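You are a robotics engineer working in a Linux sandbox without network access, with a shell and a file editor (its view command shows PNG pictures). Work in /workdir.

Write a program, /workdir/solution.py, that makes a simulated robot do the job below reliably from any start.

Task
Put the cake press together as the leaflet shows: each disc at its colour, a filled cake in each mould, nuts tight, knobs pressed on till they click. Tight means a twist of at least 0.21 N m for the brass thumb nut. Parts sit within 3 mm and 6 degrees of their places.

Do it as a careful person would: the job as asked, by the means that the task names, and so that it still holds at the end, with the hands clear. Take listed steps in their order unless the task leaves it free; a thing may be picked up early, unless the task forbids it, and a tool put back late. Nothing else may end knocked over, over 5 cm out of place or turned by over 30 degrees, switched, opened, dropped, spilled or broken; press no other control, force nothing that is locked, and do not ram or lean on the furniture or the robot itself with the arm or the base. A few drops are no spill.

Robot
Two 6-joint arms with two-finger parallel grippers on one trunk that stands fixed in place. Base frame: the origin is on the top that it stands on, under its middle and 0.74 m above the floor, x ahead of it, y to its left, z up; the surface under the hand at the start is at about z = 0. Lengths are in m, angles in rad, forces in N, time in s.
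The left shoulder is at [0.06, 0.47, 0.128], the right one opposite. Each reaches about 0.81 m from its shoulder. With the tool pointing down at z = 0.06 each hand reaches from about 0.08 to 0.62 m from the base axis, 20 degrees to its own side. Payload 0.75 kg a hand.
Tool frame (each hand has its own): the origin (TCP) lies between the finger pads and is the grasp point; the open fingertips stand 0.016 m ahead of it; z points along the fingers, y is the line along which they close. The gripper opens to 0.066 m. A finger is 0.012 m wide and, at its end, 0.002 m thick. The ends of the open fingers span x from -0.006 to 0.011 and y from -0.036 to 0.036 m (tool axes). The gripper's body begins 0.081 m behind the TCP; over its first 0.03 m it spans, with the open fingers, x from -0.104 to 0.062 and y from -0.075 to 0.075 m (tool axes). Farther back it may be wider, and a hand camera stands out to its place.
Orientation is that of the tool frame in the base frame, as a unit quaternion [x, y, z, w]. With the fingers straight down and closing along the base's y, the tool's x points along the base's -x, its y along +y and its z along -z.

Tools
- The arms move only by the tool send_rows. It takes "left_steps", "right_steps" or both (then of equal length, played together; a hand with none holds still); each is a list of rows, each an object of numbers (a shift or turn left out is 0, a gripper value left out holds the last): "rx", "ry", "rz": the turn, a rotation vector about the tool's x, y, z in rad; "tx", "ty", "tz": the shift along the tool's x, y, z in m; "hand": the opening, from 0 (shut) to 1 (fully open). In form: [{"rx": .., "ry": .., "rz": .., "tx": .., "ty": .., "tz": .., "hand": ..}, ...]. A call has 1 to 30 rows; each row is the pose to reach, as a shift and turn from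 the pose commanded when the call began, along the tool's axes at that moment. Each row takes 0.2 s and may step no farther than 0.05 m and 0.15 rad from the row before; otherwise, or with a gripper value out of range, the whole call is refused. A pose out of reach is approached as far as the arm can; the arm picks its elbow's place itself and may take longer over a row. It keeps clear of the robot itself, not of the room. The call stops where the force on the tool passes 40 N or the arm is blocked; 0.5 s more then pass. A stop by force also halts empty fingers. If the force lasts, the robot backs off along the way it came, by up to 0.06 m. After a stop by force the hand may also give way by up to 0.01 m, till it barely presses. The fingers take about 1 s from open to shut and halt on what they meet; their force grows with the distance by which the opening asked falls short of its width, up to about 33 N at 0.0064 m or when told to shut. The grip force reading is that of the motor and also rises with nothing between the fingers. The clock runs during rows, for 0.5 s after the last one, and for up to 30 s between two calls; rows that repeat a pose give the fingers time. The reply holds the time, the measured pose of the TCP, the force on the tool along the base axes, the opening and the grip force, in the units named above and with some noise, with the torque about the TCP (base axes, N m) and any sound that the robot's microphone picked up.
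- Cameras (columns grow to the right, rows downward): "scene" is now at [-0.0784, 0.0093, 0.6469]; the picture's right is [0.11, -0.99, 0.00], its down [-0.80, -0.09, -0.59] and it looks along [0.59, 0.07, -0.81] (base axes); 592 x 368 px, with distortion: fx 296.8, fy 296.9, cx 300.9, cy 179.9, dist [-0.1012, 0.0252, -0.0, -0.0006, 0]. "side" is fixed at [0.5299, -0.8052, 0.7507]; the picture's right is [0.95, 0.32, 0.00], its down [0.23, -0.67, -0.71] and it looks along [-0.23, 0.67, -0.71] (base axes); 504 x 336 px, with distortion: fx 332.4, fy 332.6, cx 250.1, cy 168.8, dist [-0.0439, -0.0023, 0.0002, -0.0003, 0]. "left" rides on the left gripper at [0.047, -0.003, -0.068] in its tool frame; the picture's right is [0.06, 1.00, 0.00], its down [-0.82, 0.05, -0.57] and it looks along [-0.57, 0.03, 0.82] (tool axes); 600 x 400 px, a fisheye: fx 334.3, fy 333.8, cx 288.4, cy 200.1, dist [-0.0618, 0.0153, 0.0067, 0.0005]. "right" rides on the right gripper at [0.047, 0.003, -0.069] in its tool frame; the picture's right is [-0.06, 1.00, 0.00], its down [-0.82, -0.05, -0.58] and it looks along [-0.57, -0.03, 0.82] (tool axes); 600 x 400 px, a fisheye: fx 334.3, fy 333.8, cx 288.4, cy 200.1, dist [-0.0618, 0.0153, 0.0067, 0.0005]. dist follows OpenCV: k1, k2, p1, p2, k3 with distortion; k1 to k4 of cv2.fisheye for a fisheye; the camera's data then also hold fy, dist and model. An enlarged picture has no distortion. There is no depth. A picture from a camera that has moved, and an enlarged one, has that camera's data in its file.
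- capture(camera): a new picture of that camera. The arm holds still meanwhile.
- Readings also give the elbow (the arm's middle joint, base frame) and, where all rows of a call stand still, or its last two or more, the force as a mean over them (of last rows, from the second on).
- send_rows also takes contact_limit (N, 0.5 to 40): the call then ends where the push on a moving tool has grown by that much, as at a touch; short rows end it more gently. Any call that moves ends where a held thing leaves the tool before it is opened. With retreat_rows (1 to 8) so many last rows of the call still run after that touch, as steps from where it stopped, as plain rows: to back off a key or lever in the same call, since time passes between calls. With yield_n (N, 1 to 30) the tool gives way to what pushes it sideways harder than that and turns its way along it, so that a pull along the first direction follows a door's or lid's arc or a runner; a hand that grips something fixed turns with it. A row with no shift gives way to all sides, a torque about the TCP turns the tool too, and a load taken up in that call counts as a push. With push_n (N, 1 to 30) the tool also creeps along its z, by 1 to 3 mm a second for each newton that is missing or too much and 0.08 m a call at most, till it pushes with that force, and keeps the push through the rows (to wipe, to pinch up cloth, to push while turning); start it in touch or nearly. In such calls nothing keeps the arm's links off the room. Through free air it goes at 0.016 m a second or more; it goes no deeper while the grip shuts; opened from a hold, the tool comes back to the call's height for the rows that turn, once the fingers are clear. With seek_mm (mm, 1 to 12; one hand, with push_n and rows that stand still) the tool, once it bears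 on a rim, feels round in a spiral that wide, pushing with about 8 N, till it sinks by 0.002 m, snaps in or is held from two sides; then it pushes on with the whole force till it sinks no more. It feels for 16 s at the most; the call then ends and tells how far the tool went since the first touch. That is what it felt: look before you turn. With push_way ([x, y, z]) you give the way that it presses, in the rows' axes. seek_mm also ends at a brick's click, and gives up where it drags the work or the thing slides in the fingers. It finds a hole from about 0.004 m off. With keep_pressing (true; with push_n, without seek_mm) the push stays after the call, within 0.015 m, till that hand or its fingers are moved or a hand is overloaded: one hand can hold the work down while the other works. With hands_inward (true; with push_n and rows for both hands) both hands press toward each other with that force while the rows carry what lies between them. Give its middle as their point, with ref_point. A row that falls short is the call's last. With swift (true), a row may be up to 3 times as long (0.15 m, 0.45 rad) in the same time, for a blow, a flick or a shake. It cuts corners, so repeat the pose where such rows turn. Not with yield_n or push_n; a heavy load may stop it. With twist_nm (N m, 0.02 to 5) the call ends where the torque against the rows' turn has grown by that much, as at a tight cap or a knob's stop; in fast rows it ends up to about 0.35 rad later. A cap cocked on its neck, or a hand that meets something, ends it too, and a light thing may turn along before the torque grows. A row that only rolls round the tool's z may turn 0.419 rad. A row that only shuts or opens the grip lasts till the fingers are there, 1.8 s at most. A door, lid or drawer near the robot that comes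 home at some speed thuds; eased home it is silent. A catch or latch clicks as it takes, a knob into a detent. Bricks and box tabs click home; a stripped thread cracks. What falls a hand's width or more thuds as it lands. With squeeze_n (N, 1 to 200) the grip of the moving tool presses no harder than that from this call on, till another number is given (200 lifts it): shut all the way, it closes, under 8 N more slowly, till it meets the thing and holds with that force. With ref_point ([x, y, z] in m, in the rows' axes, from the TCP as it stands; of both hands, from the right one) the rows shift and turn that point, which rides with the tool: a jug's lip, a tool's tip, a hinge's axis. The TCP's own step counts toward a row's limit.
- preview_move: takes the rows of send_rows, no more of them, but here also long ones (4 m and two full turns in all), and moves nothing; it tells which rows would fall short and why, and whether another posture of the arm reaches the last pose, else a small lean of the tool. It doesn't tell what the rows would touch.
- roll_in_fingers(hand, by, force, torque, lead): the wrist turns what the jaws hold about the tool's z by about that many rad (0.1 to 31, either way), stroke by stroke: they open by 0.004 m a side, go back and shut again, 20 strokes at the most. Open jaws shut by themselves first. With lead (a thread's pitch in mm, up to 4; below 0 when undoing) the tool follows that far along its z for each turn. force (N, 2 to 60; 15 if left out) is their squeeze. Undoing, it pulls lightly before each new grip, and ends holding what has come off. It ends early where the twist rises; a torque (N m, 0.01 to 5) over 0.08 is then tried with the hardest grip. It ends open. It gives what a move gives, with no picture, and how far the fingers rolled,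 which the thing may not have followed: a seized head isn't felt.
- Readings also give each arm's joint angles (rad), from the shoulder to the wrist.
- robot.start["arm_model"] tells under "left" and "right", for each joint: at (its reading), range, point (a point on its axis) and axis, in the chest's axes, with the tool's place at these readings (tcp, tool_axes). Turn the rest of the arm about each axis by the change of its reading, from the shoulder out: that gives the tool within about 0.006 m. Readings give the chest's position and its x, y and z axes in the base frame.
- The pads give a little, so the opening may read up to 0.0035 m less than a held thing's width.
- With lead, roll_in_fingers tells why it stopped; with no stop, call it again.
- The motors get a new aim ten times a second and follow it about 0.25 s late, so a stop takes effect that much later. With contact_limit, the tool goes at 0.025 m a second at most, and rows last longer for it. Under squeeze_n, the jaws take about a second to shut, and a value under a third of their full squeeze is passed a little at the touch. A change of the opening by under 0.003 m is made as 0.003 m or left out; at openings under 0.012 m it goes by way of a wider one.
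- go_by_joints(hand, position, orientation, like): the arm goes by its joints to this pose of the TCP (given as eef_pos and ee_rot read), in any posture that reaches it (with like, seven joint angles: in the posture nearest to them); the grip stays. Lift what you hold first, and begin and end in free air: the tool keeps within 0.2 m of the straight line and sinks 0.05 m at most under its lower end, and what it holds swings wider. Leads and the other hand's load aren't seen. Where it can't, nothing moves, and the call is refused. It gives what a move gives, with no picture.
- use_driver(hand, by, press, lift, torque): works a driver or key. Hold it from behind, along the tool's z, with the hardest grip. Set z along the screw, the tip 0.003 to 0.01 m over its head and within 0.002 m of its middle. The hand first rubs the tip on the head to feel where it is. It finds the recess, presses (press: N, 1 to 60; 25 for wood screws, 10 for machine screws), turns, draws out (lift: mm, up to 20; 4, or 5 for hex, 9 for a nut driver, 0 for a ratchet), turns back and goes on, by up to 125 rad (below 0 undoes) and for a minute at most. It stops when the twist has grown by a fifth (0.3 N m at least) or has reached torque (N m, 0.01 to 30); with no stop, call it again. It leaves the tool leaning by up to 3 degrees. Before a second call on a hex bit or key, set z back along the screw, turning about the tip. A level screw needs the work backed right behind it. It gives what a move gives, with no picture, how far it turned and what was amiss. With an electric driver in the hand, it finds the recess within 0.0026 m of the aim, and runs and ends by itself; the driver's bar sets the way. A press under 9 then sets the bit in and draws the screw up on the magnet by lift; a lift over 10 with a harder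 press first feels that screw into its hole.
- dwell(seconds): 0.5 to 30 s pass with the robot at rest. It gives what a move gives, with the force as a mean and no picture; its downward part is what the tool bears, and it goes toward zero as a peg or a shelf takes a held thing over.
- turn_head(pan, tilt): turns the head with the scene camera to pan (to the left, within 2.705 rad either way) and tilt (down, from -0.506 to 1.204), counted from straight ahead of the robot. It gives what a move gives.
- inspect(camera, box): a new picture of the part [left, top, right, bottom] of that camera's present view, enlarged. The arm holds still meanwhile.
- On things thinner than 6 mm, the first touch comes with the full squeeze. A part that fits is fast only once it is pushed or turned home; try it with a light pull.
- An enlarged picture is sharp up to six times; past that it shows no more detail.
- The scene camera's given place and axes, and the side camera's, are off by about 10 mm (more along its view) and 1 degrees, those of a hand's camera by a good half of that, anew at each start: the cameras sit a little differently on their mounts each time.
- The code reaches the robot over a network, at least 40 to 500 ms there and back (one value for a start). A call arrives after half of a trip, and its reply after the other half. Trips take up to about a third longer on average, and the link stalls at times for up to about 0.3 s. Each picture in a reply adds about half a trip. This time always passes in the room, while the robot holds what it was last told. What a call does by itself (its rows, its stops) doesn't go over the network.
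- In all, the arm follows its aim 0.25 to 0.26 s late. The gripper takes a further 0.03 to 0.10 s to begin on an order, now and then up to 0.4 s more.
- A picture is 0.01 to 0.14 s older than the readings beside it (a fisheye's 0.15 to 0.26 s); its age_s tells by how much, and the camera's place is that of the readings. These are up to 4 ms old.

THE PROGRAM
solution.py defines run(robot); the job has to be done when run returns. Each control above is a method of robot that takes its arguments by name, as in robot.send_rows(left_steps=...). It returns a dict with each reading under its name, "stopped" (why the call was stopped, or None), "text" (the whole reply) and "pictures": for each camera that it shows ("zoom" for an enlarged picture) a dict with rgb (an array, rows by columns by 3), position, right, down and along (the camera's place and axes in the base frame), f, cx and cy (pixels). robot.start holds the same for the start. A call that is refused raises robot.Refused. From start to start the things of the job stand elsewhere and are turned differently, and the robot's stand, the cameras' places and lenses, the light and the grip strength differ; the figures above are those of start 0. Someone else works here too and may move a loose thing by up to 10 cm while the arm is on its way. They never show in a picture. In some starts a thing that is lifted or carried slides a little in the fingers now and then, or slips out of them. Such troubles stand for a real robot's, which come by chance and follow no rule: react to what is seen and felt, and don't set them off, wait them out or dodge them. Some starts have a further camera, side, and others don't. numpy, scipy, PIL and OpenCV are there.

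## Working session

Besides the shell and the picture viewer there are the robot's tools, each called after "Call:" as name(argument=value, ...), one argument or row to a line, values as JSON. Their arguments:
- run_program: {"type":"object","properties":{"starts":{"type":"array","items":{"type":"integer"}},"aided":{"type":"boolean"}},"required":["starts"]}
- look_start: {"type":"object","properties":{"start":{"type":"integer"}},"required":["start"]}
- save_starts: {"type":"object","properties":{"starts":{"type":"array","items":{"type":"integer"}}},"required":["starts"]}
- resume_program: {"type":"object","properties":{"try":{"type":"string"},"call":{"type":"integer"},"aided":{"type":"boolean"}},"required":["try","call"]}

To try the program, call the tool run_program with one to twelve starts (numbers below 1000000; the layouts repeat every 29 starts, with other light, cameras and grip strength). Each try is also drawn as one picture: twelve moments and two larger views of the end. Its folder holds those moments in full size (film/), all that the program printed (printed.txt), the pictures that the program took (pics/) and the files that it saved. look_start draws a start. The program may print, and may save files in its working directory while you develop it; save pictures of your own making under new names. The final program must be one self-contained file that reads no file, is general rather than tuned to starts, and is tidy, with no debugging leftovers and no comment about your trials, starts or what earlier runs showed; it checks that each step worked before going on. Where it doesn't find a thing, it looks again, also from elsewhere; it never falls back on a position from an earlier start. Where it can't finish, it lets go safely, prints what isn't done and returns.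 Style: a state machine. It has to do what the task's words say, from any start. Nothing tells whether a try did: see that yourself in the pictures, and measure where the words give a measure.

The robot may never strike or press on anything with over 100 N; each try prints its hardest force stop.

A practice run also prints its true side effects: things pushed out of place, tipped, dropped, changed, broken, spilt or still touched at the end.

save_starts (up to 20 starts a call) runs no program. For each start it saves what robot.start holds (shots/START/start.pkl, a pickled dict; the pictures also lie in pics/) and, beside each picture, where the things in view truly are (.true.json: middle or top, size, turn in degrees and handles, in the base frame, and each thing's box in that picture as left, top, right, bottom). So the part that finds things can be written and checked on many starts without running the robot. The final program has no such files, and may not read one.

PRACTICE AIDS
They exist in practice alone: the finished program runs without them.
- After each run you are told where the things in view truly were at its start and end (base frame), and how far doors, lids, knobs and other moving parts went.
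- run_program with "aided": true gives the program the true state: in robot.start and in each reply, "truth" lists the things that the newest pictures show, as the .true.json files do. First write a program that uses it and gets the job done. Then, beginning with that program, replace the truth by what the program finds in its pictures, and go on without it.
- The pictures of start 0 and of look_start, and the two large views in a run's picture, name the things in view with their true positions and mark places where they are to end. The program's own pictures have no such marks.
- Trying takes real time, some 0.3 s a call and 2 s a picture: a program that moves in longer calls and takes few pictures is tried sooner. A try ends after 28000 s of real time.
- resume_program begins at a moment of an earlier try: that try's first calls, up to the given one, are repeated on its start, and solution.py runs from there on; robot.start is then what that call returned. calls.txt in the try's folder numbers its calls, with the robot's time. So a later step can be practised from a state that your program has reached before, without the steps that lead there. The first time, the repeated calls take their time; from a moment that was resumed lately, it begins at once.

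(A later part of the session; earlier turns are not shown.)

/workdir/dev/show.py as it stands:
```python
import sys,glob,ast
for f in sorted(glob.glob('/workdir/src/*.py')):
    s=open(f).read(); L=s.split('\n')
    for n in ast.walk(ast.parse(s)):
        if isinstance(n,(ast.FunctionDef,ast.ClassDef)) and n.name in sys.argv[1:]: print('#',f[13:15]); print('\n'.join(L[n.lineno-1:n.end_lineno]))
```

Call:
run_program(
  starts=[205,206,207,208,209,210,211,212,213,214,215,216],
)

```text
start 205: the program ran to its end; ended at 2019 s after 1105 calls; force stops 0; side effects: none; picture: runs/091_start205/film.png
truly, at the start (base frame, m): red pattern disc middle [0.385, 0.237, 0.007], turned -86.0 degrees; tall ring mould middle [0.316, 0.391, 0.025], turned 176.0 degrees; filled cake middle [0.403, -0.272, 0.017], turned -87.0 degrees; plunger middle [0.009, -0.125, 0.057], turned 107.0 degrees; yellow pattern disc middle [0.388, 0.31, 0.007], turned 180.0 degrees; tall ring mould middle [0.472, 0.357, 0.025], turned 179.0 degrees; filled cake middle [0.478, -0.269, 0.017], turned -17.0 degrees; plunger middle [0.417, 0.116, 0.057], turned 123.0 degrees; green pattern disc middle [0.3, 0.317, 0.007], turned -84.0 degrees; tall ring mould middle [0.579, 0.461, 0.025], turned -28.0 degrees; filled cake middle [0.553, -0.265, 0.017], turned 53.0 degrees; plunger middle [0.403, -0.012, 0.057], turned -63.0 degrees; guide bar middle [0.127, 0.039, 0.006], turned -73.0 degrees; black knob middle [0.127, 0.26, 0.014], turned -76.0 degrees; black knob middle [0.215, 0.276, 0.014], turned -95.0 degrees; black knob middle [0.06, 0.345, 0.014], turned 86.0 degrees
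truly, at the end (base frame, m): red pattern disc middle [0.301, 0.147, 0.023], turned -104.0 degrees; tall ring mould middle [0.301, 0.147, 0.041], turned 136.0 degrees; filled cake middle [0.3, 0.148, 0.043], turned -51.0 degrees; plunger middle [0.009, -0.125, 0.057], turned 107.0 degrees; yellow pattern disc middle [0.3, 0.066, 0.023], turned 139.0 degrees; tall ring mould middle [0.299, 0.066, 0.041], turned 139.0 degrees; filled cake middle [0.303, -0.02, 0.052], turned 64.0 degrees; plunger middle [0.417, 0.116, 0.057], turned 123.0 degrees; green pattern disc middle [0.3, -0.018, 0.023], turned 152.0 degrees; tall ring mould middle [0.301, -0.017, 0.041], turned -88.0 degrees; filled cake middle [0.3, 0.065, 0.043], turned 91.0 degrees; plunger middle [0.403, -0.012, 0.057], turned -63.0 degrees; guide bar middle [0.127, 0.039, 0.006], turned -73.0 degrees; black knob middle [0.127, 0.26, 0.014], turned -76.0 degrees; black knob middle [0.215, 0.276, 0.014], turned -95.0 degrees; black knob middle [0.06, 0.345, 0.014], turned 86.0 degrees
Setback in APPROACH: the mould is not where it was
Setback in VERIFY_CAKE: the cake does not lie right in its mould
Setback in VERIFY_CAKE: the cake does not lie right in its mould
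Setback in VERIFY_CAKE: the cake does not lie right in its mould
Setback in VERIFY_CAKE: the cake does not lie right in its mould
Setback in VERIFY_CAKE: the cake does not lie right in its mould
Setback in VERIFY_CAKE: the cake does not lie right in its mould
Setback in VERIFY_CAKE: the cake does not lie right in its mould
Setback in VERIFY_CAKE: the cake does not lie right in its mould
Not done: cake 3, plunger 1, plunger 2, plunger 3, bar 1, nut 1, nut 2, knob 1, knob 2, knob 3

start 206: the program ran to its end; ended at 2540 s after 1171 calls; force stops 0; side effects: none; picture: runs/091_start206/film.png
truly, at the start (base frame, m): red pattern disc middle [0.367, 0.238, 0.007], turned -98.0 degrees; tall ring mould middle [0.27, 0.36, 0.025], turned 88.0 degrees; filled cake middle [0.329, -0.391, 0.017], turned -100.0 degrees; plunger middle [0.12, 0.042, 0.057], turned 84.0 degrees; yellow pattern disc middle [0.398, 0.12, 0.007], turned 101.0 degrees; tall ring mould middle [0.386, 0.349, 0.025], turned -37.0 degrees; filled cake middle [0.403, -0.403, 0.017], turned -30.0 degrees; plunger middle [0.131, -0.143, 0.057], turned 51.0 degrees; green pattern disc middle [0.231, 0.243, 0.007], turned -79.0 degrees; tall ring mould middle [0.456, 0.259, 0.025], turned 93.0 degrees; filled cake middle [0.477, -0.416, 0.017], turned 40.0 degrees; plunger middle [0.445, -0.08, 0.057], turned 21.0 degrees; guide bar middle [0.208, 0.027, 0.006], turned -90.0 degrees; black knob middle [0.116, 0.135, 0.014], turned -9.0 degrees; black knob middle [0.087, 0.239, 0.014], turned 152.0 degrees; black knob middle [0.174, 0.345, 0.014], turned 65.0 degrees
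truly, at the end (base frame, m): red pattern disc middle [0.3, 0.047, 0.023], turned 23.0 degrees; tall ring mould middle [0.3, -0.117, 0.041], turned 20.0 degrees; filled cake middle [0.299, -0.118, 0.043], turned -12.0 degrees; plunger middle [0.299, 0.046, 0.113], turned 107.0 degrees; yellow pattern disc middle [0.3, -0.034, 0.023], turned 84.0 degrees; tall ring mould middle [0.3, 0.047, 0.041], turned -76.0 degrees; filled cake middle [0.3, 0.047, 0.043], turned 51.0 degrees; plunger middle [0.299, -0.035, 0.113], turned 36.0 degrees; green pattern disc middle [0.299, -0.118, 0.023], turned 151.0 degrees; tall ring mould middle [0.299, -0.034, 0.041], turned 54.0 degrees; filled cake middle [0.3, -0.035, 0.043], turned 87.0 degrees; plunger middle [0.3, -0.116, 0.113], turned -113.0 degrees; guide bar middle [0.3, -0.035, 0.108], turned -90.0 degrees; black knob middle [0.299, 0.046, 0.171], turned 42.0 degrees; black knob middle [0.299, -0.035, 0.171], turned 104.0 degrees; black knob middle [0.3, -0.116, 0.171], turned -26.0 degrees
Setback in APPROACH: the disc is not where it was

start 207: the program ran to its end; ended at 1973 s after 1090 calls; force stops 0; side effects: none; picture: runs/091_start207/film.png
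truly, at the start (base frame, m): red pattern disc middle [0.406, 0.193, 0.007], turned -88.0 degrees; tall ring mould middle [0.26, 0.318, 0.025], turned 111.0 degrees; filled cake middle [0.328, -0.425, 0.017], turned -97.0 degrees; plunger middle [0.347, -0.314, 0.057], turned -105.0 degrees; yellow pattern disc middle [0.493, 0.271, 0.007], turned -44.0 degrees; tall ring mould middle [0.373, 0.302, 0.025], turned -90.0 degrees; filled cake middle [0.402, -0.434, 0.017], turned -27.0 degrees; plunger middle [0.098, -0.295, 0.057], turned -3.0 degrees; green pattern disc middle [0.295, 0.173, 0.007], turned -105.0 degrees; tall ring mould middle [0.374, 0.424, 0.025], turned 74.0 degrees; filled cake middle [0.477, -0.442, 0.017], turned 43.0 degrees; plunger middle [0.395, -0.177, 0.057], turned -150.0 degrees; guide bar middle [0.188, -0.047, 0.006], turned 86.0 degrees; black knob middle [0.225, 0.225, 0.014], turned -110.0 degrees; black knob middle [0.123, 0.179, 0.014], turned 96.0 degrees; black knob middle [0.038, 0.295, 0.014], turned -23.0 degrees
truly, at the end (base frame, m): tall ring mould middle [0.299, -0.117, 0.041], turned 31.0 degrees; filled cake middle [0.3, 0.047, 0.043], turned -49.0 degrees; plunger middle [0.299, -0.117, 0.113], turned -76.0 degrees; yellow pattern disc middle [0.301, -0.035, 0.023], turned -73.0 degrees; tall ring mould middle [0.3, 0.047, 0.041], turned -120.0 degrees; filled cake middle [0.3, -0.116, 0.043], turned 28.0 degrees; plunger middle [0.299, -0.034, 0.113], turned -27.0 degrees; tall ring mould middle [0.3, -0.035, 0.041], turned 24.0 degrees; filled cake middle [0.301, -0.034, 0.043], turned 108.0 degrees; plunger middle [0.3, 0.046, 0.113], turned -131.0 degrees; guide bar middle [0.3, -0.036, 0.108], turned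 90.0 degrees; black knob middle [0.299, -0.117, 0.171], turned -171.0 degrees; black knob middle [0.3, 0.046, 0.171], turned 145.0 degrees; black knob middle [0.299, -0.034, 0.171], turned -54.0 degrees; brass thumb nut middle [0.3, 0.103, 0.123], turned -10.0 degrees; brass thumb nut middle [0.3, -0.173, 0.123], turned 59.0 degrees

start 208: the program ran to its end; ended at 2347 s after 1205 calls; force stops 0; side effects: none; picture: runs/091_start208/film.png
truly, at the start (base frame, m): red pattern disc middle [0.385, 0.217, 0.007], turned 173.0 degrees; tall ring mould middle [0.263, 0.309, 0.025], turned 121.0 degrees; filled cake middle [0.35, -0.413, 0.017], turned -87.0 degrees; plunger middle [0.095, -0.19, 0.057], turned 13.0 degrees; yellow pattern disc middle [0.469, 0.24, 0.007], turned -80.0 degrees; tall ring mould middle [0.331, 0.405, 0.025], turned 165.0 degrees; filled cake middle [0.425, -0.409, 0.017], turned -17.0 degrees; plunger middle [0.367, -0.285, 0.057], turned 107.0 degrees; green pattern disc middle [0.301, 0.217, 0.007], turned -64.0 degrees; tall ring mould middle [0.587, 0.261, 0.025], turned -142.0 degrees; filled cake middle [0.499, -0.405, 0.017], turned 53.0 degrees; plunger middle [0.417, -0.063, 0.057], turned 83.0 degrees; guide bar middle [0.196, -0.035, 0.006], turned -92.0 degrees; black knob middle [0.128, 0.156, 0.014], turned 171.0 degrees; black knob middle [0.14, 0.084, 0.014], turned 18.0 degrees; black knob middle [0.098, 0.225, 0.014], turned 165.0 degrees
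truly, at the end (base frame, m): red pattern disc middle [0.299, 0.047, 0.023], turned -64.0 degrees; tall ring mould middle [0.299, 0.047, 0.041], turned 102.0 degrees; filled cake middle [0.3, -0.118, 0.043], turned -44.0 degrees; plunger middle [0.3, -0.117, 0.113], turned -15.0 degrees; yellow pattern disc middle [0.3, -0.034, 0.023], turned -132.0 degrees; tall ring mould middle [0.3, -0.035, 0.041], turned 105.0 degrees; filled cake middle [0.299, 0.047, 0.043], turned 49.0 degrees; plunger middle [0.299, -0.035, 0.113], turned 135.0 degrees; green pattern disc middle [0.3, -0.118, 0.023], turned 75.0 degrees; tall ring mould middle [0.3, -0.117, 0.041], turned 6.0 degrees; filled cake middle [0.3, -0.034, 0.043], turned 99.0 degrees; plunger middle [0.3, 0.047, 0.113], turned 105.0 degrees; guide bar middle [0.3, -0.036, 0.108], turned -90.0 degrees; black knob middle [0.3, -0.117, 0.171], turned 112.0 degrees; black knob middle [0.3, 0.047, 0.171], turned 64.0 degrees; black knob middle [0.299, -0.035, 0.171], turned 116.0 degrees
Setback in APPROACH: the disc is not where it was

start 209: the program ran to its end; ended at 2100 s after 1030 calls; force stops 0; side effects: none; picture: runs/091_start209/film.png
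truly, at the start (base frame, m): red pattern disc middle [0.384, 0.263, 0.007], turned -73.0 degrees; tall ring mould middle [0.257, 0.416, 0.025], turned -167.0 degrees; filled cake middle [0.245, -0.415, 0.017], turned -100.0 degrees; plunger middle [0.285, -0.272, 0.057], turned -168.0 degrees; yellow pattern disc middle [0.445, 0.042, 0.007], turned 171.0 degrees; tall ring mould middle [0.385, 0.349, 0.025], turned -94.0 degrees; filled cake middle [0.319, -0.429, 0.017], turned -30.0 degrees; plunger middle [0.397, -0.247, 0.057], turned -56.0 degrees; green pattern disc middle [0.259, 0.267, 0.007], turned 93.0 degrees; tall ring mould middle [0.392, 0.451, 0.025], turned 168.0 degrees; filled cake middle [0.393, -0.442, 0.017], turned 40.0 degrees; plunger middle [0.536, -0.334, 0.057], turned -53.0 degrees; guide bar middle [0.139, -0.041, 0.006], turned 101.0 degrees; black knob middle [0.233, 0.198, 0.014], turned 57.0 degrees; black knob middle [0.06, 0.154, 0.014], turned 13.0 degrees; black knob middle [0.141, 0.246, 0.014], turned -7.0 degrees
truly, at the end (base frame, m): red pattern disc middle [0.3, 0.047, 0.023], turned -84.0 degrees; tall ring mould middle [0.3, -0.118, 0.041], turned 134.0 degrees; filled cake middle [0.384, -0.297, 0.023], turned -61.0 degrees; plunger middle [0.28, -0.257, 0.057], turned -170.0 degrees; tall ring mould middle [0.3, 0.048, 0.041], turned -134.0 degrees; filled cake middle [0.3, 0.048, 0.043], turned 33.0 degrees; plunger middle [0.397, -0.247, 0.057], turned -56.0 degrees; green pattern disc middle [0.3, -0.118, 0.023], turned 43.0 degrees; tall ring mould middle [0.3, -0.036, 0.041], turned 113.0 degrees; filled cake middle [0.304, -0.034, 0.052], turned 115.0 degrees; plunger middle [0.536, -0.334, 0.057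], turned -53.0 degrees; guide bar middle [0.139, -0.041, 0.006], turned 101.0 degrees; black knob middle [0.233, 0.198, 0.014], turned 57.0 degrees; black knob middle [0.06, 0.154, 0.014], turned 13.0 degrees; black knob middle [0.141, 0.246, 0.014], turned -7.0 degrees; brass thumb nut middle [0.208, -0.236, 0.009], turned -75.0 degrees
Setback in APPROACH: the mould is not where it was
Setback in CARRY: the right arm was stopped: stopped in row 10 (right hand): the held thing left the tool; the commanded pose is now the measured one
Setback in SINK_CAKE: the right arm was stopped: stopped in row 4 (right hand): the held thing left the tool; the commanded pose is now the measured one
Setback in CARRY: the cake has slipped out of the fingers
Setback in VERIFY_CAKE: the cake does not lie right in its mould
Setback in VERIFY_CAKE: the cake does not lie right in its mould
Setback in VERIFY_CAKE: the cake does not lie right in its mould
Setback in VERIFY_CAKE: the cake does not lie right in its mould
Setback in CHOOSE: no cake can be taken
Setback in CHOOSE: no cake can be taken
Setback in CHOOSE: no cake can be taken
Setback in CHOOSE: no cake can be taken
Setback in CHOOSE: no cake can be taken
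Setback in APPROACH: the left hand has come too near the robot's body
Setback in APPROACH: the left hand has come too near the robot's body
Setback in APPROACH: the cake is not where it was
Not done: cake 3, plunger 1, plunger 2, plunger 3, bar 1, nut 1, nut 2, knob 1, knob 2, knob 3

start 210: the program ran to its end; ended at 2332 s after 1074 calls; force stops 0; side effects: none; picture: runs/091_start210/film.png
truly, at the start (base frame, m): red pattern disc middle [0.42, 0.161, 0.007], turned -82.0 degrees; tall ring mould middle [0.221, 0.359, 0.025], turned 50.0 degrees; filled cake middle [0.259, -0.338, 0.017], turned -98.0 degrees; plunger middle [0.149, -0.215, 0.057], turned 6.0 degrees; yellow pattern disc middle [0.371, 0.249, 0.007], turned -110.0 degrees; tall ring mould middle [0.225, 0.466, 0.025], turned -52.0 degrees; filled cake middle [0.333, -0.348, 0.017], turned -28.0 degrees; plunger middle [0.375, -0.185, 0.057], turned -31.0 degrees; green pattern disc middle [0.28, 0.27, 0.007], turned 75.0 degrees; tall ring mould middle [0.346, 0.376, 0.025], turned -64.0 degrees; filled cake middle [0.408, -0.359, 0.017], turned 42.0 degrees; plunger middle [0.376, 0.025, 0.057], turned 179.0 degrees; guide bar middle [0.125, 0.063, 0.006], turned -100.0 degrees; black knob middle [0.186, 0.257, 0.014], turned 99.0 degrees; black knob middle [0.129, 0.29, 0.014], turned -92.0 degrees; black knob middle [0.005, 0.245, 0.014], turned 14.0 degrees
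truly, at the end (base frame, m): red pattern disc middle [0.25, 0.097, 0.023], turned -91.0 degrees; tall ring mould middle [0.25, -0.067, 0.041], turned 20.0 degrees; filled cake middle [0.25, 0.015, 0.043], turned -57.0 degrees; plunger middle [0.251, 0.014, 0.113], turned -3.0 degrees; yellow pattern disc middle [0.25, 0.015, 0.023], turned -142.0 degrees; tall ring mould middle [0.25, 0.097, 0.041], turned -113.0 degrees; filled cake middle [0.25, -0.067, 0.043], turned 9.0 degrees; plunger middle [0.25, -0.068, 0.113], turned -10.0 degrees; green pattern disc middle [0.25, -0.066, 0.023], turned 53.0 degrees; tall ring mould middle [0.25, 0.014, 0.041], turned -113.0 degrees; filled cake middle [0.25, 0.098, 0.043], turned 95.0 degrees; plunger middle [0.251, 0.098, 0.113], turned -180.0 degrees; guide bar middle [0.25, 0.015, 0.108], turned -90.0 degrees; black knob middle [0.25, -0.068, 0.171], turned 53.0 degrees; black knob middle [0.251, 0.098, 0.171], turned -31.0 degrees; black knob middle [0.251, 0.014, 0.171], turned 114.0 degrees

start 211: the program ran to its end; ended at 2220 s after 1142 calls; force stops 0; side effects: none; picture: runs/091_start211/film.png
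truly, at the start (base frame, m): red pattern disc middle [0.319, 0.132, 0.007], turned -167.0 degrees; tall ring mould middle [0.308, 0.271, 0.025], turned -81.0 degrees; filled cake middle [0.291, -0.516, 0.017], turned -70.0 degrees; plunger middle [0.366, -0.193, 0.057], turned -22.0 degrees; yellow pattern disc middle [0.433, 0.174, 0.007], turned 123.0 degrees; tall ring mould middle [0.303, 0.359, 0.025], turned -177.0 degrees; filled cake middle [0.361, -0.49, 0.017], turned 0.0 degrees; plunger middle [0.21, -0.343, 0.057], turned -74.0 degrees; green pattern disc middle [0.221, 0.205, 0.007], turned -116.0 degrees; tall ring mould middle [0.467, 0.295, 0.025], turned -83.0 degrees; filled cake middle [0.431, -0.464, 0.017], turned 70.0 degrees; plunger middle [0.363, -0.09, 0.057], turned 152.0 degrees; guide bar middle [0.145, -0.099, 0.006], turned -96.0 degrees; black knob middle [0.106, 0.154, 0.014], turned 50.0 degrees; black knob middle [0.115, 0.232, 0.014], turned 18.0 degrees; black knob middle [0.189, 0.282, 0.014], turned -79.0 degrees
truly, at the end (base frame, m): red pattern disc middle [0.25, -0.003, 0.023], turned -168.0 degrees; tall ring mould middle [0.251, -0.166, 0.041], turned -121.0 degrees; filled cake middle [0.25, -0.004, 0.043], turned 26.0 degrees; plunger middle [0.251, -0.166, 0.113], turned -2.0 degrees; yellow pattern disc middle [0.249, -0.086, 0.023], turned 90.0 degrees; tall ring mould middle [0.25, -0.085, 0.041], turned 132.0 degrees; filled cake middle [0.25, -0.166, 0.043], turned 49.0 degrees; plunger middle [0.25, -0.003, 0.113], turned -47.0 degrees; green pattern disc middle [0.25, -0.166, 0.023], turned -87.0 degrees; tall ring mould middle [0.25, -0.003, 0.041], turned -123.0 degrees; filled cake middle [0.25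, -0.085, 0.043], turned 141.0 degrees; plunger middle [0.25, -0.086, 0.113], turned 163.0 degrees; guide bar middle [0.251, -0.085, 0.108], turned -90.0 degrees; black knob middle [0.25, -0.003, 0.171], turned 106.0 degrees; black knob middle [0.25, -0.086, 0.171], turned -42.0 degrees; black knob middle [0.251, -0.166, 0.171], turned -169.0 degrees
Setback in APPROACH: the mould is not where it was

start 212: the program ran to its end; ended at 1954 s after 1069 calls; force stops 0; side effects: none; picture: runs/091_start212/film.png
truly, at the start (base frame, m): red pattern disc middle [0.437, 0.253, 0.007], turned -20.0 degrees; tall ring mould middle [0.288, 0.403, 0.025], turned 11.0 degrees; filled cake middle [0.237, -0.349, 0.017], turned -99.0 degrees; plunger middle [0.151, 0.045, 0.057], turned -93.0 degrees; yellow pattern disc middle [0.52, 0.303, 0.007], turned -67.0 degrees; tall ring mould middle [0.406, 0.337, 0.025], turned -92.0 degrees; filled cake middle [0.311, -0.362, 0.017], turned -29.0 degrees; plunger middle [0.445, -0.226, 0.057], turned -93.0 degrees; green pattern disc middle [0.322, 0.254, 0.007], turned -40.0 degrees; tall ring mould middle [0.416, 0.455, 0.025], turned -64.0 degrees; filled cake middle [0.385, -0.374, 0.017], turned 41.0 degrees; plunger middle [0.498, -0.307, 0.057], turned -77.0 degrees; guide bar middle [0.425, 0.011, 0.006], turned -78.0 degrees; black knob middle [0.167, 0.211, 0.014], turned -102.0 degrees; black knob middle [0.089, 0.25, 0.014], turned 114.0 degrees; black knob middle [0.168, 0.36, 0.014], turned -98.0 degrees
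truly, at the end (base frame, m): red pattern disc middle [0.3, 0.097, 0.023], turned -41.0 degrees; tall ring mould middle [0.3, -0.067, 0.041], turned -39.0 degrees; filled cake middle [0.3, 0.015, 0.043], turned -80.0 degrees; plunger middle [0.3, 0.097, 0.113], turned -69.0 degrees; yellow pattern disc middle [0.3, 0.015, 0.023], turned -120.0 degrees; tall ring mould middle [0.3, 0.097, 0.041], turned -131.0 degrees; filled cake middle [0.3, -0.067, 0.043], turned 9.0 degrees; plunger middle [0.3, -0.067, 0.113], turned -62.0 degrees; green pattern disc middle [0.3, -0.066, 0.023], turned -58.0 degrees; tall ring mould middle [0.299, 0.015, 0.041], turned -125.0 degrees; filled cake middle [0.3, 0.097, 0.043], turned 87.0 degrees; plunger middle [0.298, 0.015, 0.113], turned -173.0 degrees; guide bar middle [0.3, 0.016, 0.108], turned -90.0 degrees; black knob middle [0.298, 0.015, 0.171], turned -3.0 degrees; black knob middle [0.3, 0.097, 0.171], turned 164.0 degrees; black knob middle [0.3, -0.067, 0.171], turned 172.0 degrees

start 213: the program ran to its end; ended at 2082 s after 1118 calls; force stops 0; side effects: none; picture: runs/091_start213/film.png
truly, at the start (base frame, m): red pattern disc middle [0.438, 0.227, 0.007], turned -75.0 degrees; tall ring mould middle [0.379, 0.392, 0.025], turned -77.0 degrees; filled cake middle [0.362, -0.289, 0.017], turned -107.0 degrees; plunger middle [0.248, -0.227, 0.057], turned 160.0 degrees; yellow pattern disc middle [0.478, 0.348, 0.007], turned -93.0 degrees; tall ring mould middle [0.334, 0.551, 0.025], turned 75.0 degrees; filled cake middle [0.434, -0.311, 0.017], turned -37.0 degrees; plunger middle [0.385, -0.122, 0.057], turned 112.0 degrees; green pattern disc middle [0.215, 0.384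, 0.007], turned -4.0 degrees; tall ring mould middle [0.495, 0.487, 0.025], turned 16.0 degrees; filled cake middle [0.506, -0.333, 0.017], turned 33.0 degrees; plunger middle [0.462, 0.024, 0.057], turned 96.0 degrees; guide bar middle [0.196, 0.084, 0.006], turned -92.0 degrees; black knob middle [0.026, 0.172, 0.014], turned 167.0 degrees; black knob middle [0.147, 0.329, 0.014], turned -20.0 degrees; black knob middle [0.259, 0.456, 0.014], turned 138.0 degrees
truly, at the end (base frame, m): red pattern disc middle [0.3, 0.148, 0.023], turned -92.0 degrees; tall ring mould middle [0.3, -0.017, 0.041], turned -129.0 degrees; filled cake middle [0.301, 0.064, 0.043], turned -85.0 degrees; plunger middle [0.301, 0.064, 0.113], turned -150.0 degrees; yellow pattern disc middle [0.301, 0.065, 0.023], turned -131.0 degrees; tall ring mould middle [0.301, 0.064, 0.041], turned -5.0 degrees; filled cake middle [0.299, -0.017, 0.043], turned 9.0 degrees; plunger middle [0.301, 0.148, 0.113], turned 172.0 degrees; green pattern disc middle [0.3, -0.018, 0.023], turned -92.0 degrees; tall ring mould middle [0.3, 0.147, 0.041], turned -43.0 degrees; filled cake middle [0.3, 0.148, 0.043], turned 91.0 degrees; plunger middle [0.3, -0.016, 0.113], turned 45.0 degrees; guide bar middle [0.3, 0.065, 0.108], turned -90.0 degrees; black knob middle [0.3, -0.016, 0.171], turned 137.0 degrees; black knob middle [0.301, 0.148, 0.171], turned 30.0 degrees; black knob middle [0.301, 0.064, 0.171], turned 108.0 degrees

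start 214: the program ran to its end; ended at 1960 s after 1008 calls; force stops 0; side effects: none; picture: runs/091_start214/film.png
truly, at the start (base frame, m): red pattern disc middle [0.318, 0.236, 0.007], turned -87.0 degrees; tall ring mould middle [0.254, 0.394, 0.025], turned -94.0 degrees; filled cake middle [0.227, -0.371, 0.017], turned -111.0 degrees; plunger middle [-0.008, -0.347, 0.057], turned -54.0 degrees; yellow pattern disc middle [0.386, 0.056, 0.007], turned -3.0 degrees; tall ring mould middle [0.342, 0.321, 0.025], turned -93.0 degrees; filled cake middle [0.297, -0.398, 0.017], turned -41.0 degrees; plunger middle [0.381, -0.082, 0.057], turned -126.0 degrees; green pattern disc middle [0.2, 0.21, 0.007], turned -149.0 degrees; tall ring mould middle [0.467, 0.22, 0.025], turned -103.0 degrees; filled cake middle [0.367, -0.425, 0.017], turned 29.0 degrees; plunger middle [0.322, -0.252, 0.057], turned 74.0 degrees; guide bar middle [0.158, -0.035, 0.006], turned -90.0 degrees; black knob middle [0.1, 0.091, 0.014], turned -76.0 degrees; black knob middle [0.067, 0.318, 0.014], turned 123.0 degrees; black knob middle [0.185, 0.391, 0.014], turned -99.0 degrees
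truly, at the end (base frame, m): red pattern disc middle [0.25, 0.048, 0.023], turned -89.0 degrees; tall ring mould middle [0.25, 0.047, 0.041], turned -134.0 degrees; filled cake middle [0.25, 0.047, 0.043], turned -74.0 degrees; plunger middle [0.25, -0.035, 0.113], turned -106.0 degrees; yellow pattern disc middle [0.25, -0.035, 0.023], turned -24.0 degrees; tall ring mould middle [0.25, -0.035, 0.041], turned -134.0 degrees; filled cake middle [0.25, -0.118, 0.043], turned -5.0 degrees; plunger middle [0.25, 0.046, 0.113], turned -106.0 degrees; green pattern disc middle [0.249, -0.117, 0.023], turned -159.0 degrees; tall ring mould middle [0.25, -0.118, 0.041], turned -83.0 degrees; filled cake middle [0.251, -0.034, 0.043], turned 100.0 degrees; plunger middle [0.251, -0.117, 0.113], turned 95.0 degrees; guide bar middle [0.25, -0.035, 0.108], turned -90.0 degrees; black knob middle [0.25, 0.046, 0.171], turned -6.0 degrees; black knob middle [0.25, -0.035, 0.171], turned -88.0 degrees; black knob middle [0.251, -0.117, 0.171], turned 151.0 degrees
Setback in APPROACH: the nut is not where it was

start 215: the program ran to its end; ended at 2563 s after 1266 calls; force stops 0; side effects: none; picture: runs/091_start215/film.png
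truly, at the start (base frame, m): red pattern disc middle [0.319, 0.232, 0.007], turned 154.0 degrees; tall ring mould middle [0.252, 0.396, 0.025], turned -87.0 degrees; filled cake middle [0.266, -0.371, 0.017], turned -89.0 degrees; plunger middle [0.341, -0.241, 0.057], turned -159.0 degrees; yellow pattern disc middle [0.359, 0.123, 0.007], turned -142.0 degrees; tall ring mould middle [0.344, 0.319, 0.025], turned -95.0 degrees; filled cake middle [0.341, -0.37, 0.017], turned -19.0 degrees; plunger middle [0.402, -0.145, 0.057], turned 132.0 degrees; green pattern disc middle [0.153, 0.225, 0.007], turned 96.0 degrees; tall ring mould middle [0.372, 0.438, 0.025], turned -125.0 degrees; filled cake middle [0.416, -0.369, 0.017], turned 51.0 degrees; plunger middle [0.386, 0.022, 0.057], turned -157.0 degrees; guide bar middle [0.11, -0.01, 0.006], turned 95.0 degrees; black knob middle [-0.037, 0.095, 0.014], turned -31.0 degrees; black knob middle [0.107, 0.335, 0.014], turned 102.0 degrees; black knob middle [0.178, 0.379, 0.014], turned 52.0 degrees
truly, at the end (base frame, m): red pattern disc middle [0.25, 0.098, 0.023], turned 154.0 degrees; tall ring mould middle [0.25, -0.067, 0.041], turned -105.0 degrees; filled cake middle [0.25, -0.067, 0.043], turned -36.0 degrees; plunger middle [0.25, 0.015, 0.113], turned -127.0 degrees; yellow pattern disc middle [0.25, 0.016, 0.023], turned -166.0 degrees; tall ring mould middle [0.25, 0.097, 0.041], turned -127.0 degrees; filled cake middle [0.251, 0.098, 0.043], turned 38.0 degrees; plunger middle [0.25, -0.067, 0.113], turned -131.0 degrees; green pattern disc middle [0.25, -0.068, 0.023], turned 106.0 degrees; tall ring mould middle [0.25, 0.016, 0.041], turned 177.0 degrees; filled cake middle [0.25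, 0.016, 0.043], turned 96.0 degrees; plunger middle [0.251, 0.097, 0.113], turned -39.0 degrees; guide bar middle [0.251, 0.016, 0.108], turned 90.0 degrees; black knob middle [0.251, 0.097, 0.171], turned 178.0 degrees; black knob middle [0.25, -0.067, 0.171], turned 32.0 degrees; black knob middle [0.25, 0.015, 0.171], turned 93.0 degrees
Setback in APPROACH: the mould is not where it was
Setback in CARRY: the right arm was stopped: stopped in row 10 (right hand): the held thing left the tool; the commanded pose is now the measured one
Setback in GRASP: the right arm was stopped: stopped in row 6 (right hand): the held thing left the tool; the commanded pose is now the measured one

start 216: the program ran to its end; ended at 2316 s after 1085 calls; force stops 0; side effects: none; picture: runs/091_start216/film.png
truly, at the start (base frame, m): red pattern disc middle [0.41, 0.069, 0.007], turned 155.0 degrees; tall ring mould middle [0.304, 0.312, 0.025], turned -82.0 degrees; filled cake middle [0.365, -0.332, 0.017], turned -113.0 degrees; plunger middle [0.023, -0.306, 0.057], turned -86.0 degrees; yellow pattern disc middle [0.391, 0.206, 0.007], turned 120.0 degrees; tall ring mould middle [0.385, 0.331, 0.025], turned -93.0 degrees; filled cake middle [0.434, -0.361, 0.017], turned -43.0 degrees; plunger middle [0.165, -0.267, 0.057], turned 148.0 degrees; green pattern disc middle [0.308, 0.208, 0.007], turned -80.0 degrees; tall ring mould middle [0.493, 0.327, 0.025], turned -110.0 degrees; filled cake middle [0.503, -0.391, 0.017], turned 27.0 degrees; plunger middle [0.443, -0.117, 0.057], turned 179.0 degrees; guide bar middle [0.155, -0.002, 0.006], turned 100.0 degrees; black knob middle [0.164, 0.203, 0.014], turned -173.0 degrees; black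 knob middle [0.22, 0.225, 0.014], turned 55.0 degrees; black knob middle [0.089, 0.306, 0.014], turned -115.0 degrees
truly, at the end (base frame, m): red pattern disc middle [0.299, 0.047, 0.023], turned 150.0 degrees; tall ring mould middle [0.3, -0.036, 0.041], turned 98.0 degrees; filled cake middle [0.301, -0.117, 0.043], turned -70.0 degrees; plunger middle [0.301, 0.047, 0.113], turned -116.0 degrees; yellow pattern disc middle [0.301, -0.035, 0.023], turned 98.0 degrees; tall ring mould middle [0.3, -0.117, 0.041], turned 178.0 degrees; filled cake middle [0.3, -0.035, 0.043], turned -4.0 degrees; plunger middle [0.3, -0.036, 0.113], turned 147.0 degrees; green pattern disc middle [0.301, -0.117, 0.023], turned 118.0 degrees; tall ring mould middle [0.3, 0.046, 0.041], turned -150.0 degrees; filled cake middle [0.3, 0.047, 0.043], turned 72.0 degrees; plunger middle [0.3, -0.118, 0.113], turned -162.0 degrees; guide bar middle [0.3, -0.035, 0.108], turned 90.0 degrees; black knob middle [0.301, 0.047, 0.171], turned -134.0 degrees; black knob middle [0.3, -0.118, 0.171], turned -5.0 degrees; black knob middle [0.3, -0.036, 0.171], turned -164.0 degrees
```

```bash
cd /workdir
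ls runs/091_start205 runs/091_start205/pics | head -20; ls runs/091_start205/pics | wc -l; tail -130 runs/091_start205/calls.txt | cut -c1-150
```

```text
runs/091_start205:
calls.txt
film
film.png
pics
printed.txt
solution.py

runs/091_start205/pics:
000_left.json
000_left.png
000_right.json
000_right.png
000_scene.json
000_scene.png
000_side.json
000_side.png
004_zoom.json
004_zoom.png
005_zoom.json
482
976 1798.4 s send_rows
977 1800.4 s send_rows
978 1802.8 s send_rows
979 1805.2 s send_rows
980 1809.1 s send_rows
981 1809.9 s go_by_joints
982 1812.5 s send_rows
983 1812.5 s capture
984 1815.5 s send_rows
985 1817.1 s send_rows
986 1819.3 s send_rows
987 1820.5 s send_rows
988 1823.4 s send_rows
989 1824.6 s send_rows
990 1827.2 s send_rows
991 1828.4 s send_rows
992 1831.2 s send_rows
993 1832.3 s send_rows
994 1834.7 s send_rows
995 1836.7 s send_rows
996 1839.3 s send_rows
997 1841.2 s send_rows
998 1842.0 s go_by_joints
999 1844.2 s send_rows
1000 1844.2 s capture
1001 1846.1 s send_rows
1002 1848.8 s send_rows
1003 1851.3 s send_rows
1004 1853.8 s send_rows
1005 1856.5 s send_rows
1006 1857.3 s go_by_joints
1007 1859.7 s send_rows
1008 1859.7 s capture
1009 1860.7 s go_by_joints
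1010 1861.6 s send_rows
1011 1862.4 s go_by_joints
1012 1867.2 s send_rows
1013 1872.3 s send_rows
1014 1872.4 s inspect
1015 1872.5 s inspect
1016 1872.6 s inspect
1017 1872.7 s inspect
1018 1872.8 s inspect
1019 1872.9 s inspect
1020 1873.0 s inspect
1021 1873.1 s inspect
1022 1873.2 s inspect
1023 1877.4 s send_rows
1024 1878.2 s go_by_joints
1025 1883.2 s send_rows
1026 1888.0 s send_rows
1027 1888.0 s capture
1028 1888.2 s capture
1029 1890.1 s send_rows
1030 1892.5 s send_rows
1031 1894.9 s send_rows
1032 1897.3 s send_rows
1033 1900.1 s send_rows
1034 1900.9 s go_by_joints
1035 1903.5 s send_rows
1036 1903.5 s capture
1037 1906.7 s send_rows
1038 1908.0 s send_rows
1039 1909.6 s send_rows
1040 1911.0 s send_rows
1041 1912.6 s send_rows
1042 1914.9 s send_rows
1043 1916.1 s send_rows
1044 1918.8 s send_rows
1045 1920.0 s send_rows
1046 1923.0 s send_rows
1047 1924.2 s send_rows
1048 1927.0 s send_rows
1049 1928.1 s send_rows
1050 1930.3 s send_rows
1051 1932.3 s send_rows
1052 1934.9 s send_rows
1053 1936.8 s send_rows
1054 1937.6 s go_by_joints
1055 1939.8 s send_rows
1056 1939.8 s capture
1057 1941.8 s send_rows
1058 1944.3 s send_rows
1059 1946.7 s send_rows
1060 1949.1 s send_rows
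1061 1952.7 s send_rows
1062 1953.5 s go_by_joints
1063 1956.2 s send_rows
1064 1956.2 s capture
1065 1959.2 s send_rows
1066 1960.7 s send_rows
1067 1962.9 s send_rows
1068 1964.1 s send_rows
1069 1966.5 s send_rows
1070 1967.7 s send_rows
1071 1970.8 s send_rows
1072 1972.0 s send_rows
1073 1974.4 s send_rows
1074 1975.5 s send_rows
1075 1977.7 s send_rows
1076 1979.1 s send_rows
1077 1980.5 s send_rows
1078 1982.1 s send_rows
1079 1984.5 s send_rows
1080 1986.3 s send_rows
1081 1987.1 s go_by_joints
1082 1989.3 s send_rows
1083 1989.4 s capture
1084 1991.3 s send_rows
1085 1993.2 s send_rows
1086 1995.7 s send_rows
1087 1998.0 s send_rows
1088 2001.5 s send_rows
1089 2002.3 s go_by_joints
1090 2004.9 s send_rows
1091 2004.9 s capture
1092 2005.8 s go_by_joints
1093 2006.8 s send_rows
1094 2007.6 s go_by_joints
1095 2012.5 s send_rows
1096 2017.6 s send_rows
1097 2017.6 s inspect
1098 2017.7 s inspect
1099 2017.8 s inspect
1100 2018.0 s inspect
1101 2018.1 s inspect
1102 2018.2 s inspect
1103 2018.3 s inspect
1104 2018.4 s inspect
1105 2018.5 s inspect
```

```bash
cd /workdir/dev; python show.py sink_cake view_cake verify_cake level_cake centre_cake check_mould 2>&1 | head -220
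```

```text
# 70
    def check_mould(self):
        """After a mishap with a cake, looks whether one lies in the mould that is to be filled."""
        bench, index = self.bench, self.job[1]
        mould = bench.seated[MOULD, index]
        inside = [part for part in bench.loose if length(part.place[:2] - mould.place[:2]) < 0.02]
        self.hover_over(mould, *inside)
        cake = cake_in(mould, self.arm.look())
        self.unchecked.remove(index)
        if cake is None:
            return State.CHOOSE
        bench.loose = [part for part in bench.loose if part not in inside] + [cake]
        self.transfer = Transfer(cake, Grip(CAKE), self.stance, bench.seat_of(CAKE, index), final=True, cost=0)
        return State.VERIFY_CAKE
# 70
    def sink_cake(self):
        """Lets go of the cake as low as the fingers can open in the mould, so that it has no room to turn over."""
        arm, goal = self.arm, self.tool_over(self.aim_point(), 0)
        goal[2, 3] += CAKE.entry - 0.0055 - apply(goal, FINGER_BALLS[:, :3])[:, 2].min()
        arm.settle(goal, 0.8 * MM, 3)
        for _ in range(4):
            arm.open(arm.opening + 0.0025)
            arm.shut(CAKE.squeeze)
            if arm.opening < CAKE.height / 3:
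                self.hand_over()
                arm.follow(climb(arm, arm.tool, arm.tool[2, 3] + 0.025))
                return State.VIEW_CAKE
            if arm.opening < CAKE.height:
                arm.follow(climb(arm, arm.tool, arm.tool[2, 3] + 0.05))
                raise Setback("the cake has turned onto its edge")
            goal[2, 3] = arm.tool[2, 3] + 0.0015
            arm.move_straight(goal)
        raise Setback("the cake does not leave the fingers")
# 70
    def view_cake(self):
        self.hover_over(self.receiver(), self.transfer.part)
        return State.VERIFY_CAKE
# 70
    def verify_cake(self):
        cake, mould, view = self.transfer.part, self.receiver(), self.arm.look()
        before = mould.frame
        self.find_receiver(view)
        self.stance = replace(self.stance, way=mould.frame @ inverse(before) @ self.stance.way)
        seen = cake_in(mould, view)
        if seen is None:
            self.bench.loose.remove(cake)
            raise Setback("there is no cake in the mould")
        cake.frame = seen.frame
        error = length(seen.place - self.transfer.goal[:3, 3])
        if self.nudges and seen.match > 0.6 and error < CAKE.leeway:
            return State.ACCEPT
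        self.nudges += 1
        if self.nudges <= NUDGES:
            return State.LEVEL_CAKE if seen.match <= 0.6 and self.nudges % 2 else State.CENTRE_CAKE
        if seen.match > 0.6 and error < 0.003:
            return State.ACCEPT
        self.nudges = 0
        raise Setback("the cake does not lie right in its mould")
# 70
    def level_cake(self):
        """A cake that hangs askew in its mould looks off centre: the fingertips press that side down."""
        arm, cake, seat = self.arm, self.transfer.part, self.transfer.goal[:3, 3]
        top = self.fingertips_at(seat + 0.012 * unit(cake.place - seat) + (CAKE.height + 0.002) * UP)
        arm.open(0)
        for height in (0.035, 0, 0.035):
            arm.move_straight(shifted(top, height * UP))
        return State.VIEW_CAKE
# 70
    def centre_cake(self):
        """Rocks the mould on its disc to all sides, so that its wall sweeps the cake to the disc's middle."""
        arm, stance, mould, seat = self.arm, self.stance, self.receiver(), self.transfer.goal[:3, 3]
        way, shift = unit(seat - self.transfer.part.place), (seat - mould.place) * (1, 1, 0)
        arm.settle(stance.tool, 0.8 * MM)
        arm.shut(200)
        for quarters in (2, 1, 3, 0):
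            side = rotation(quarters * np.pi / 2 * UP) @ way
            rocked = pose(rotation(4 * DEG * np.cross(UP, side)), seat + 0.0012 * side + 0.003 * UP)
            arm.move_straight(rocked @ shifted(stance.tool, shift - seat))
            arm.push(arm.tool, 1.5 * side)
        mould.frame = shifted(mould.frame, shift)
        arm.settle(shifted(stance.tool, shift), 0.8 * MM, 3)
        arm.open(stance.opening)
        arm.move_straight(stance.gate)
        return State.VIEW_CAKE
```

```bash
cd /workdir/dev; cat mont.py; ls ../runs/091_start205/pics | grep png | tail -130 | tr '\n' ' '; echo; ls ../runs/091_start209/pics | grep png | tail -200 | grep -v zoom| tr '\n' ' '; python show.py CAKE SUNK_CAKE MOULD MOULD_MOUTH NUDGES | head -90
```

```text
import sys,glob,cv2,numpy as np
run=sorted(glob.glob('/workdir/runs/%s*'%sys.argv[1]))[0]
ims=[]
for n in sys.argv[2:]:
    f=glob.glob(run+'/pics/%03d_*.png'%int(n))[0]; im=cv2.resize(cv2.imread(f),(600,400)); cv2.putText(im,n,(5,20),0,.6,(0,255,255),2); ims.append(im)
c=3 if len(ims)>4 else 2
while len(ims)%c: ims.append(0*ims[0])
cv2.imwrite('/workdir/view/a.png',np.vstack([np.hstack(ims[i:i+c]) for i in range(0,len(ims),c)]))
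275_zoom.png 276_zoom.png 277_zoom.png 278_zoom.png 279_zoom.png 280_zoom.png 281_zoom.png 287_left.png 289_left.png 293_left.png 296_left.png 300_left.png 303_left.png 307_left.png 318_left.png 326_right.png 328_right.png 333_right.png 337_right.png 340_right.png 343_right.png 349_right.png 367_left.png 385_left.png 393_right.png 395_right.png 399_right.png 402_right.png 405_right.png 409_right.png 412_right.png 429_left.png 447_left.png 455_right.png 457_right.png 462_right.png 465_right.png 468_right.png 471_right.png 473_right.png 482_right.png 501_right.png 519_right.png 527_right.png 547_right.png 555_right.png 562_zoom.png 563_zoom.png 564_zoom.png 565_zoom.png 566_zoom.png 567_zoom.png 568_zoom.png 569_zoom.png 570_zoom.png 575_right.png 576_right.png 584_right.png 603_right.png 611_right.png 632_right.png 640_right.png 646_zoom.png 647_zoom.png 648_zoom.png 649_zoom.png 650_zoom.png 651_zoom.png 652_zoom.png 653_zoom.png 654_zoom.png 659_right.png 660_right.png 669_right.png 688_right.png 697_right.png 718_right.png 726_right.png 733_zoom.png 734_zoom.png 735_zoom.png 736_zoom.png 737_zoom.png 738_zoom.png 739_zoom.png 740_zoom.png 741_zoom.png 746_right.png 747_right.png 755_right.png 774_right.png 783_right.png 801_right.png 809_right.png 816_zoom.png 817_zoom.png 818_zoom.png 819_zoom.png 820_zoom.png 821_zoom.png 822_zoom.png 823_zoom.png 824_zoom.png 829_right.png 830_right.png 838_right.png 857_right.png 866_right.png 885_right.png 893_right.png 899_zoom.png 900_zoom.png 901_zoom.png 902_zoom.png 903_zoom.png 904_zoom.png 905_zoom.png 906_zoom.png 907_zoom.png 913_right.png 914_right.png 922_right.png 943_right.png 963_right.png 982_right.png 990_right.png 996_zoom.png 997_zoom.png 998_zoom.png 999_zoom.png 
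194_right.png 199_right.png 202_right.png 205_right.png 208_right.png 213_right.png 217_right.png 225_left.png 243_left.png 245_left.png 249_left.png 252_left.png 256_left.png 259_left.png 264_left.png 271_left.png 276_left.png 278_left.png 282_left.png 285_left.png 290_left.png 294_left.png 299_left.png 311_left.png 316_left.png 318_left.png 322_left.png 325_left.png 329_left.png 332_left.png 337_left.png 346_right.png 348_right.png 352_right.png 355_right.png 358_right.png 361_right.png 363_right.png 371_right.png 375_right.png 379_right.png 383_right.png 387_right.png 390_right.png 393_right.png 396_right.png 409_left.png 427_left.png 434_right.png 436_right.png 440_right.png 444_right.png 465_right.png 469_right.png 471_right.png 475_right.png 478_right.png 481_right.png 484_right.png 488_right.png 499_right.png 502_right.png 522_right.png 523_right.png 531_right.png 552_right.png 560_right.png 578_right.png 586_right.png 606_right.png 607_right.png 615_right.png 635_right.png 644_right.png 663_right.png 672_right.png 691_right.png 692_right.png 700_right.png 718_right.png 726_right.png 746_right.png 755_right.png 774_right.png 775_right.png 783_right.png 803_right.png 811_right.png 832_right.png 840_right.png 859_right.png 860_right.png 868_right.png 892_right.png 900_right.png 918_right.png 927_right.png 931_right.png 948_right.png 965_right.png 983_right.png 
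```

```bash
cd /workdir/dev; python mont.py 091_start205 455 457 462 465 468 471 473 482 501 519 527 555; cp ../view/a.png ../view/b.png; python mont.py 091_start209 444 465 469 471 475 478 481 484 488 499 502 522; grep -n "CAKE\b *=" -A8 ../src/25_parts.py | head -80
```

```text
133:CAKE = Kind("cake", cake_shape(10),
134-            STATIONS, (0.026, 0.013), width=0.048, hold=0.0125, seat=0.03, entry=0.066, mass=0.04, fall=0.029,
135-            leeway=0.0016, squeeze=6, rests=((109, 0.0272), (180, 0.026)), stops=((60, 0.046), (180, 0.026)))
136-PLUNGER = Kind("plunger", Shape().cylinder(25.6, 0.5, 11.7).cylinder(5.95, 11.7, 101)
137-               .cylinder(3.85, 101, 110).cylinder(2, 110, 114, outlined=False)
138-               .circle(25.6, 0.5).circle(25.6, 11.7).circle(5.95, 11.7).circle(5.95, 101),
139-               STATIONS, (0.0256, 0.0117), width=0.0119, hold=0.06, seat=0.056, entry=0.066, mass=0.06,
140-               halts=(0.06,), leeway=0.0013, rests=((102, 0.0273),))
141-BAR = Kind("bar", bar_shape(),
--
154:HELD_CAKE = cake_shape(8, 0.875)
155:SUNK_CAKE = cake_shape(12)   # as it looks at the bottom of a mould
156-MOULD_MOUTH = Shape().cylinder(60, 49, 50, bore=27, outlined=False)
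157-
158-
159-@dataclass(eq=False)
160-class Thing:
161-    """A shape at a pose in the room."""
162-
163-    shape: Shape
```

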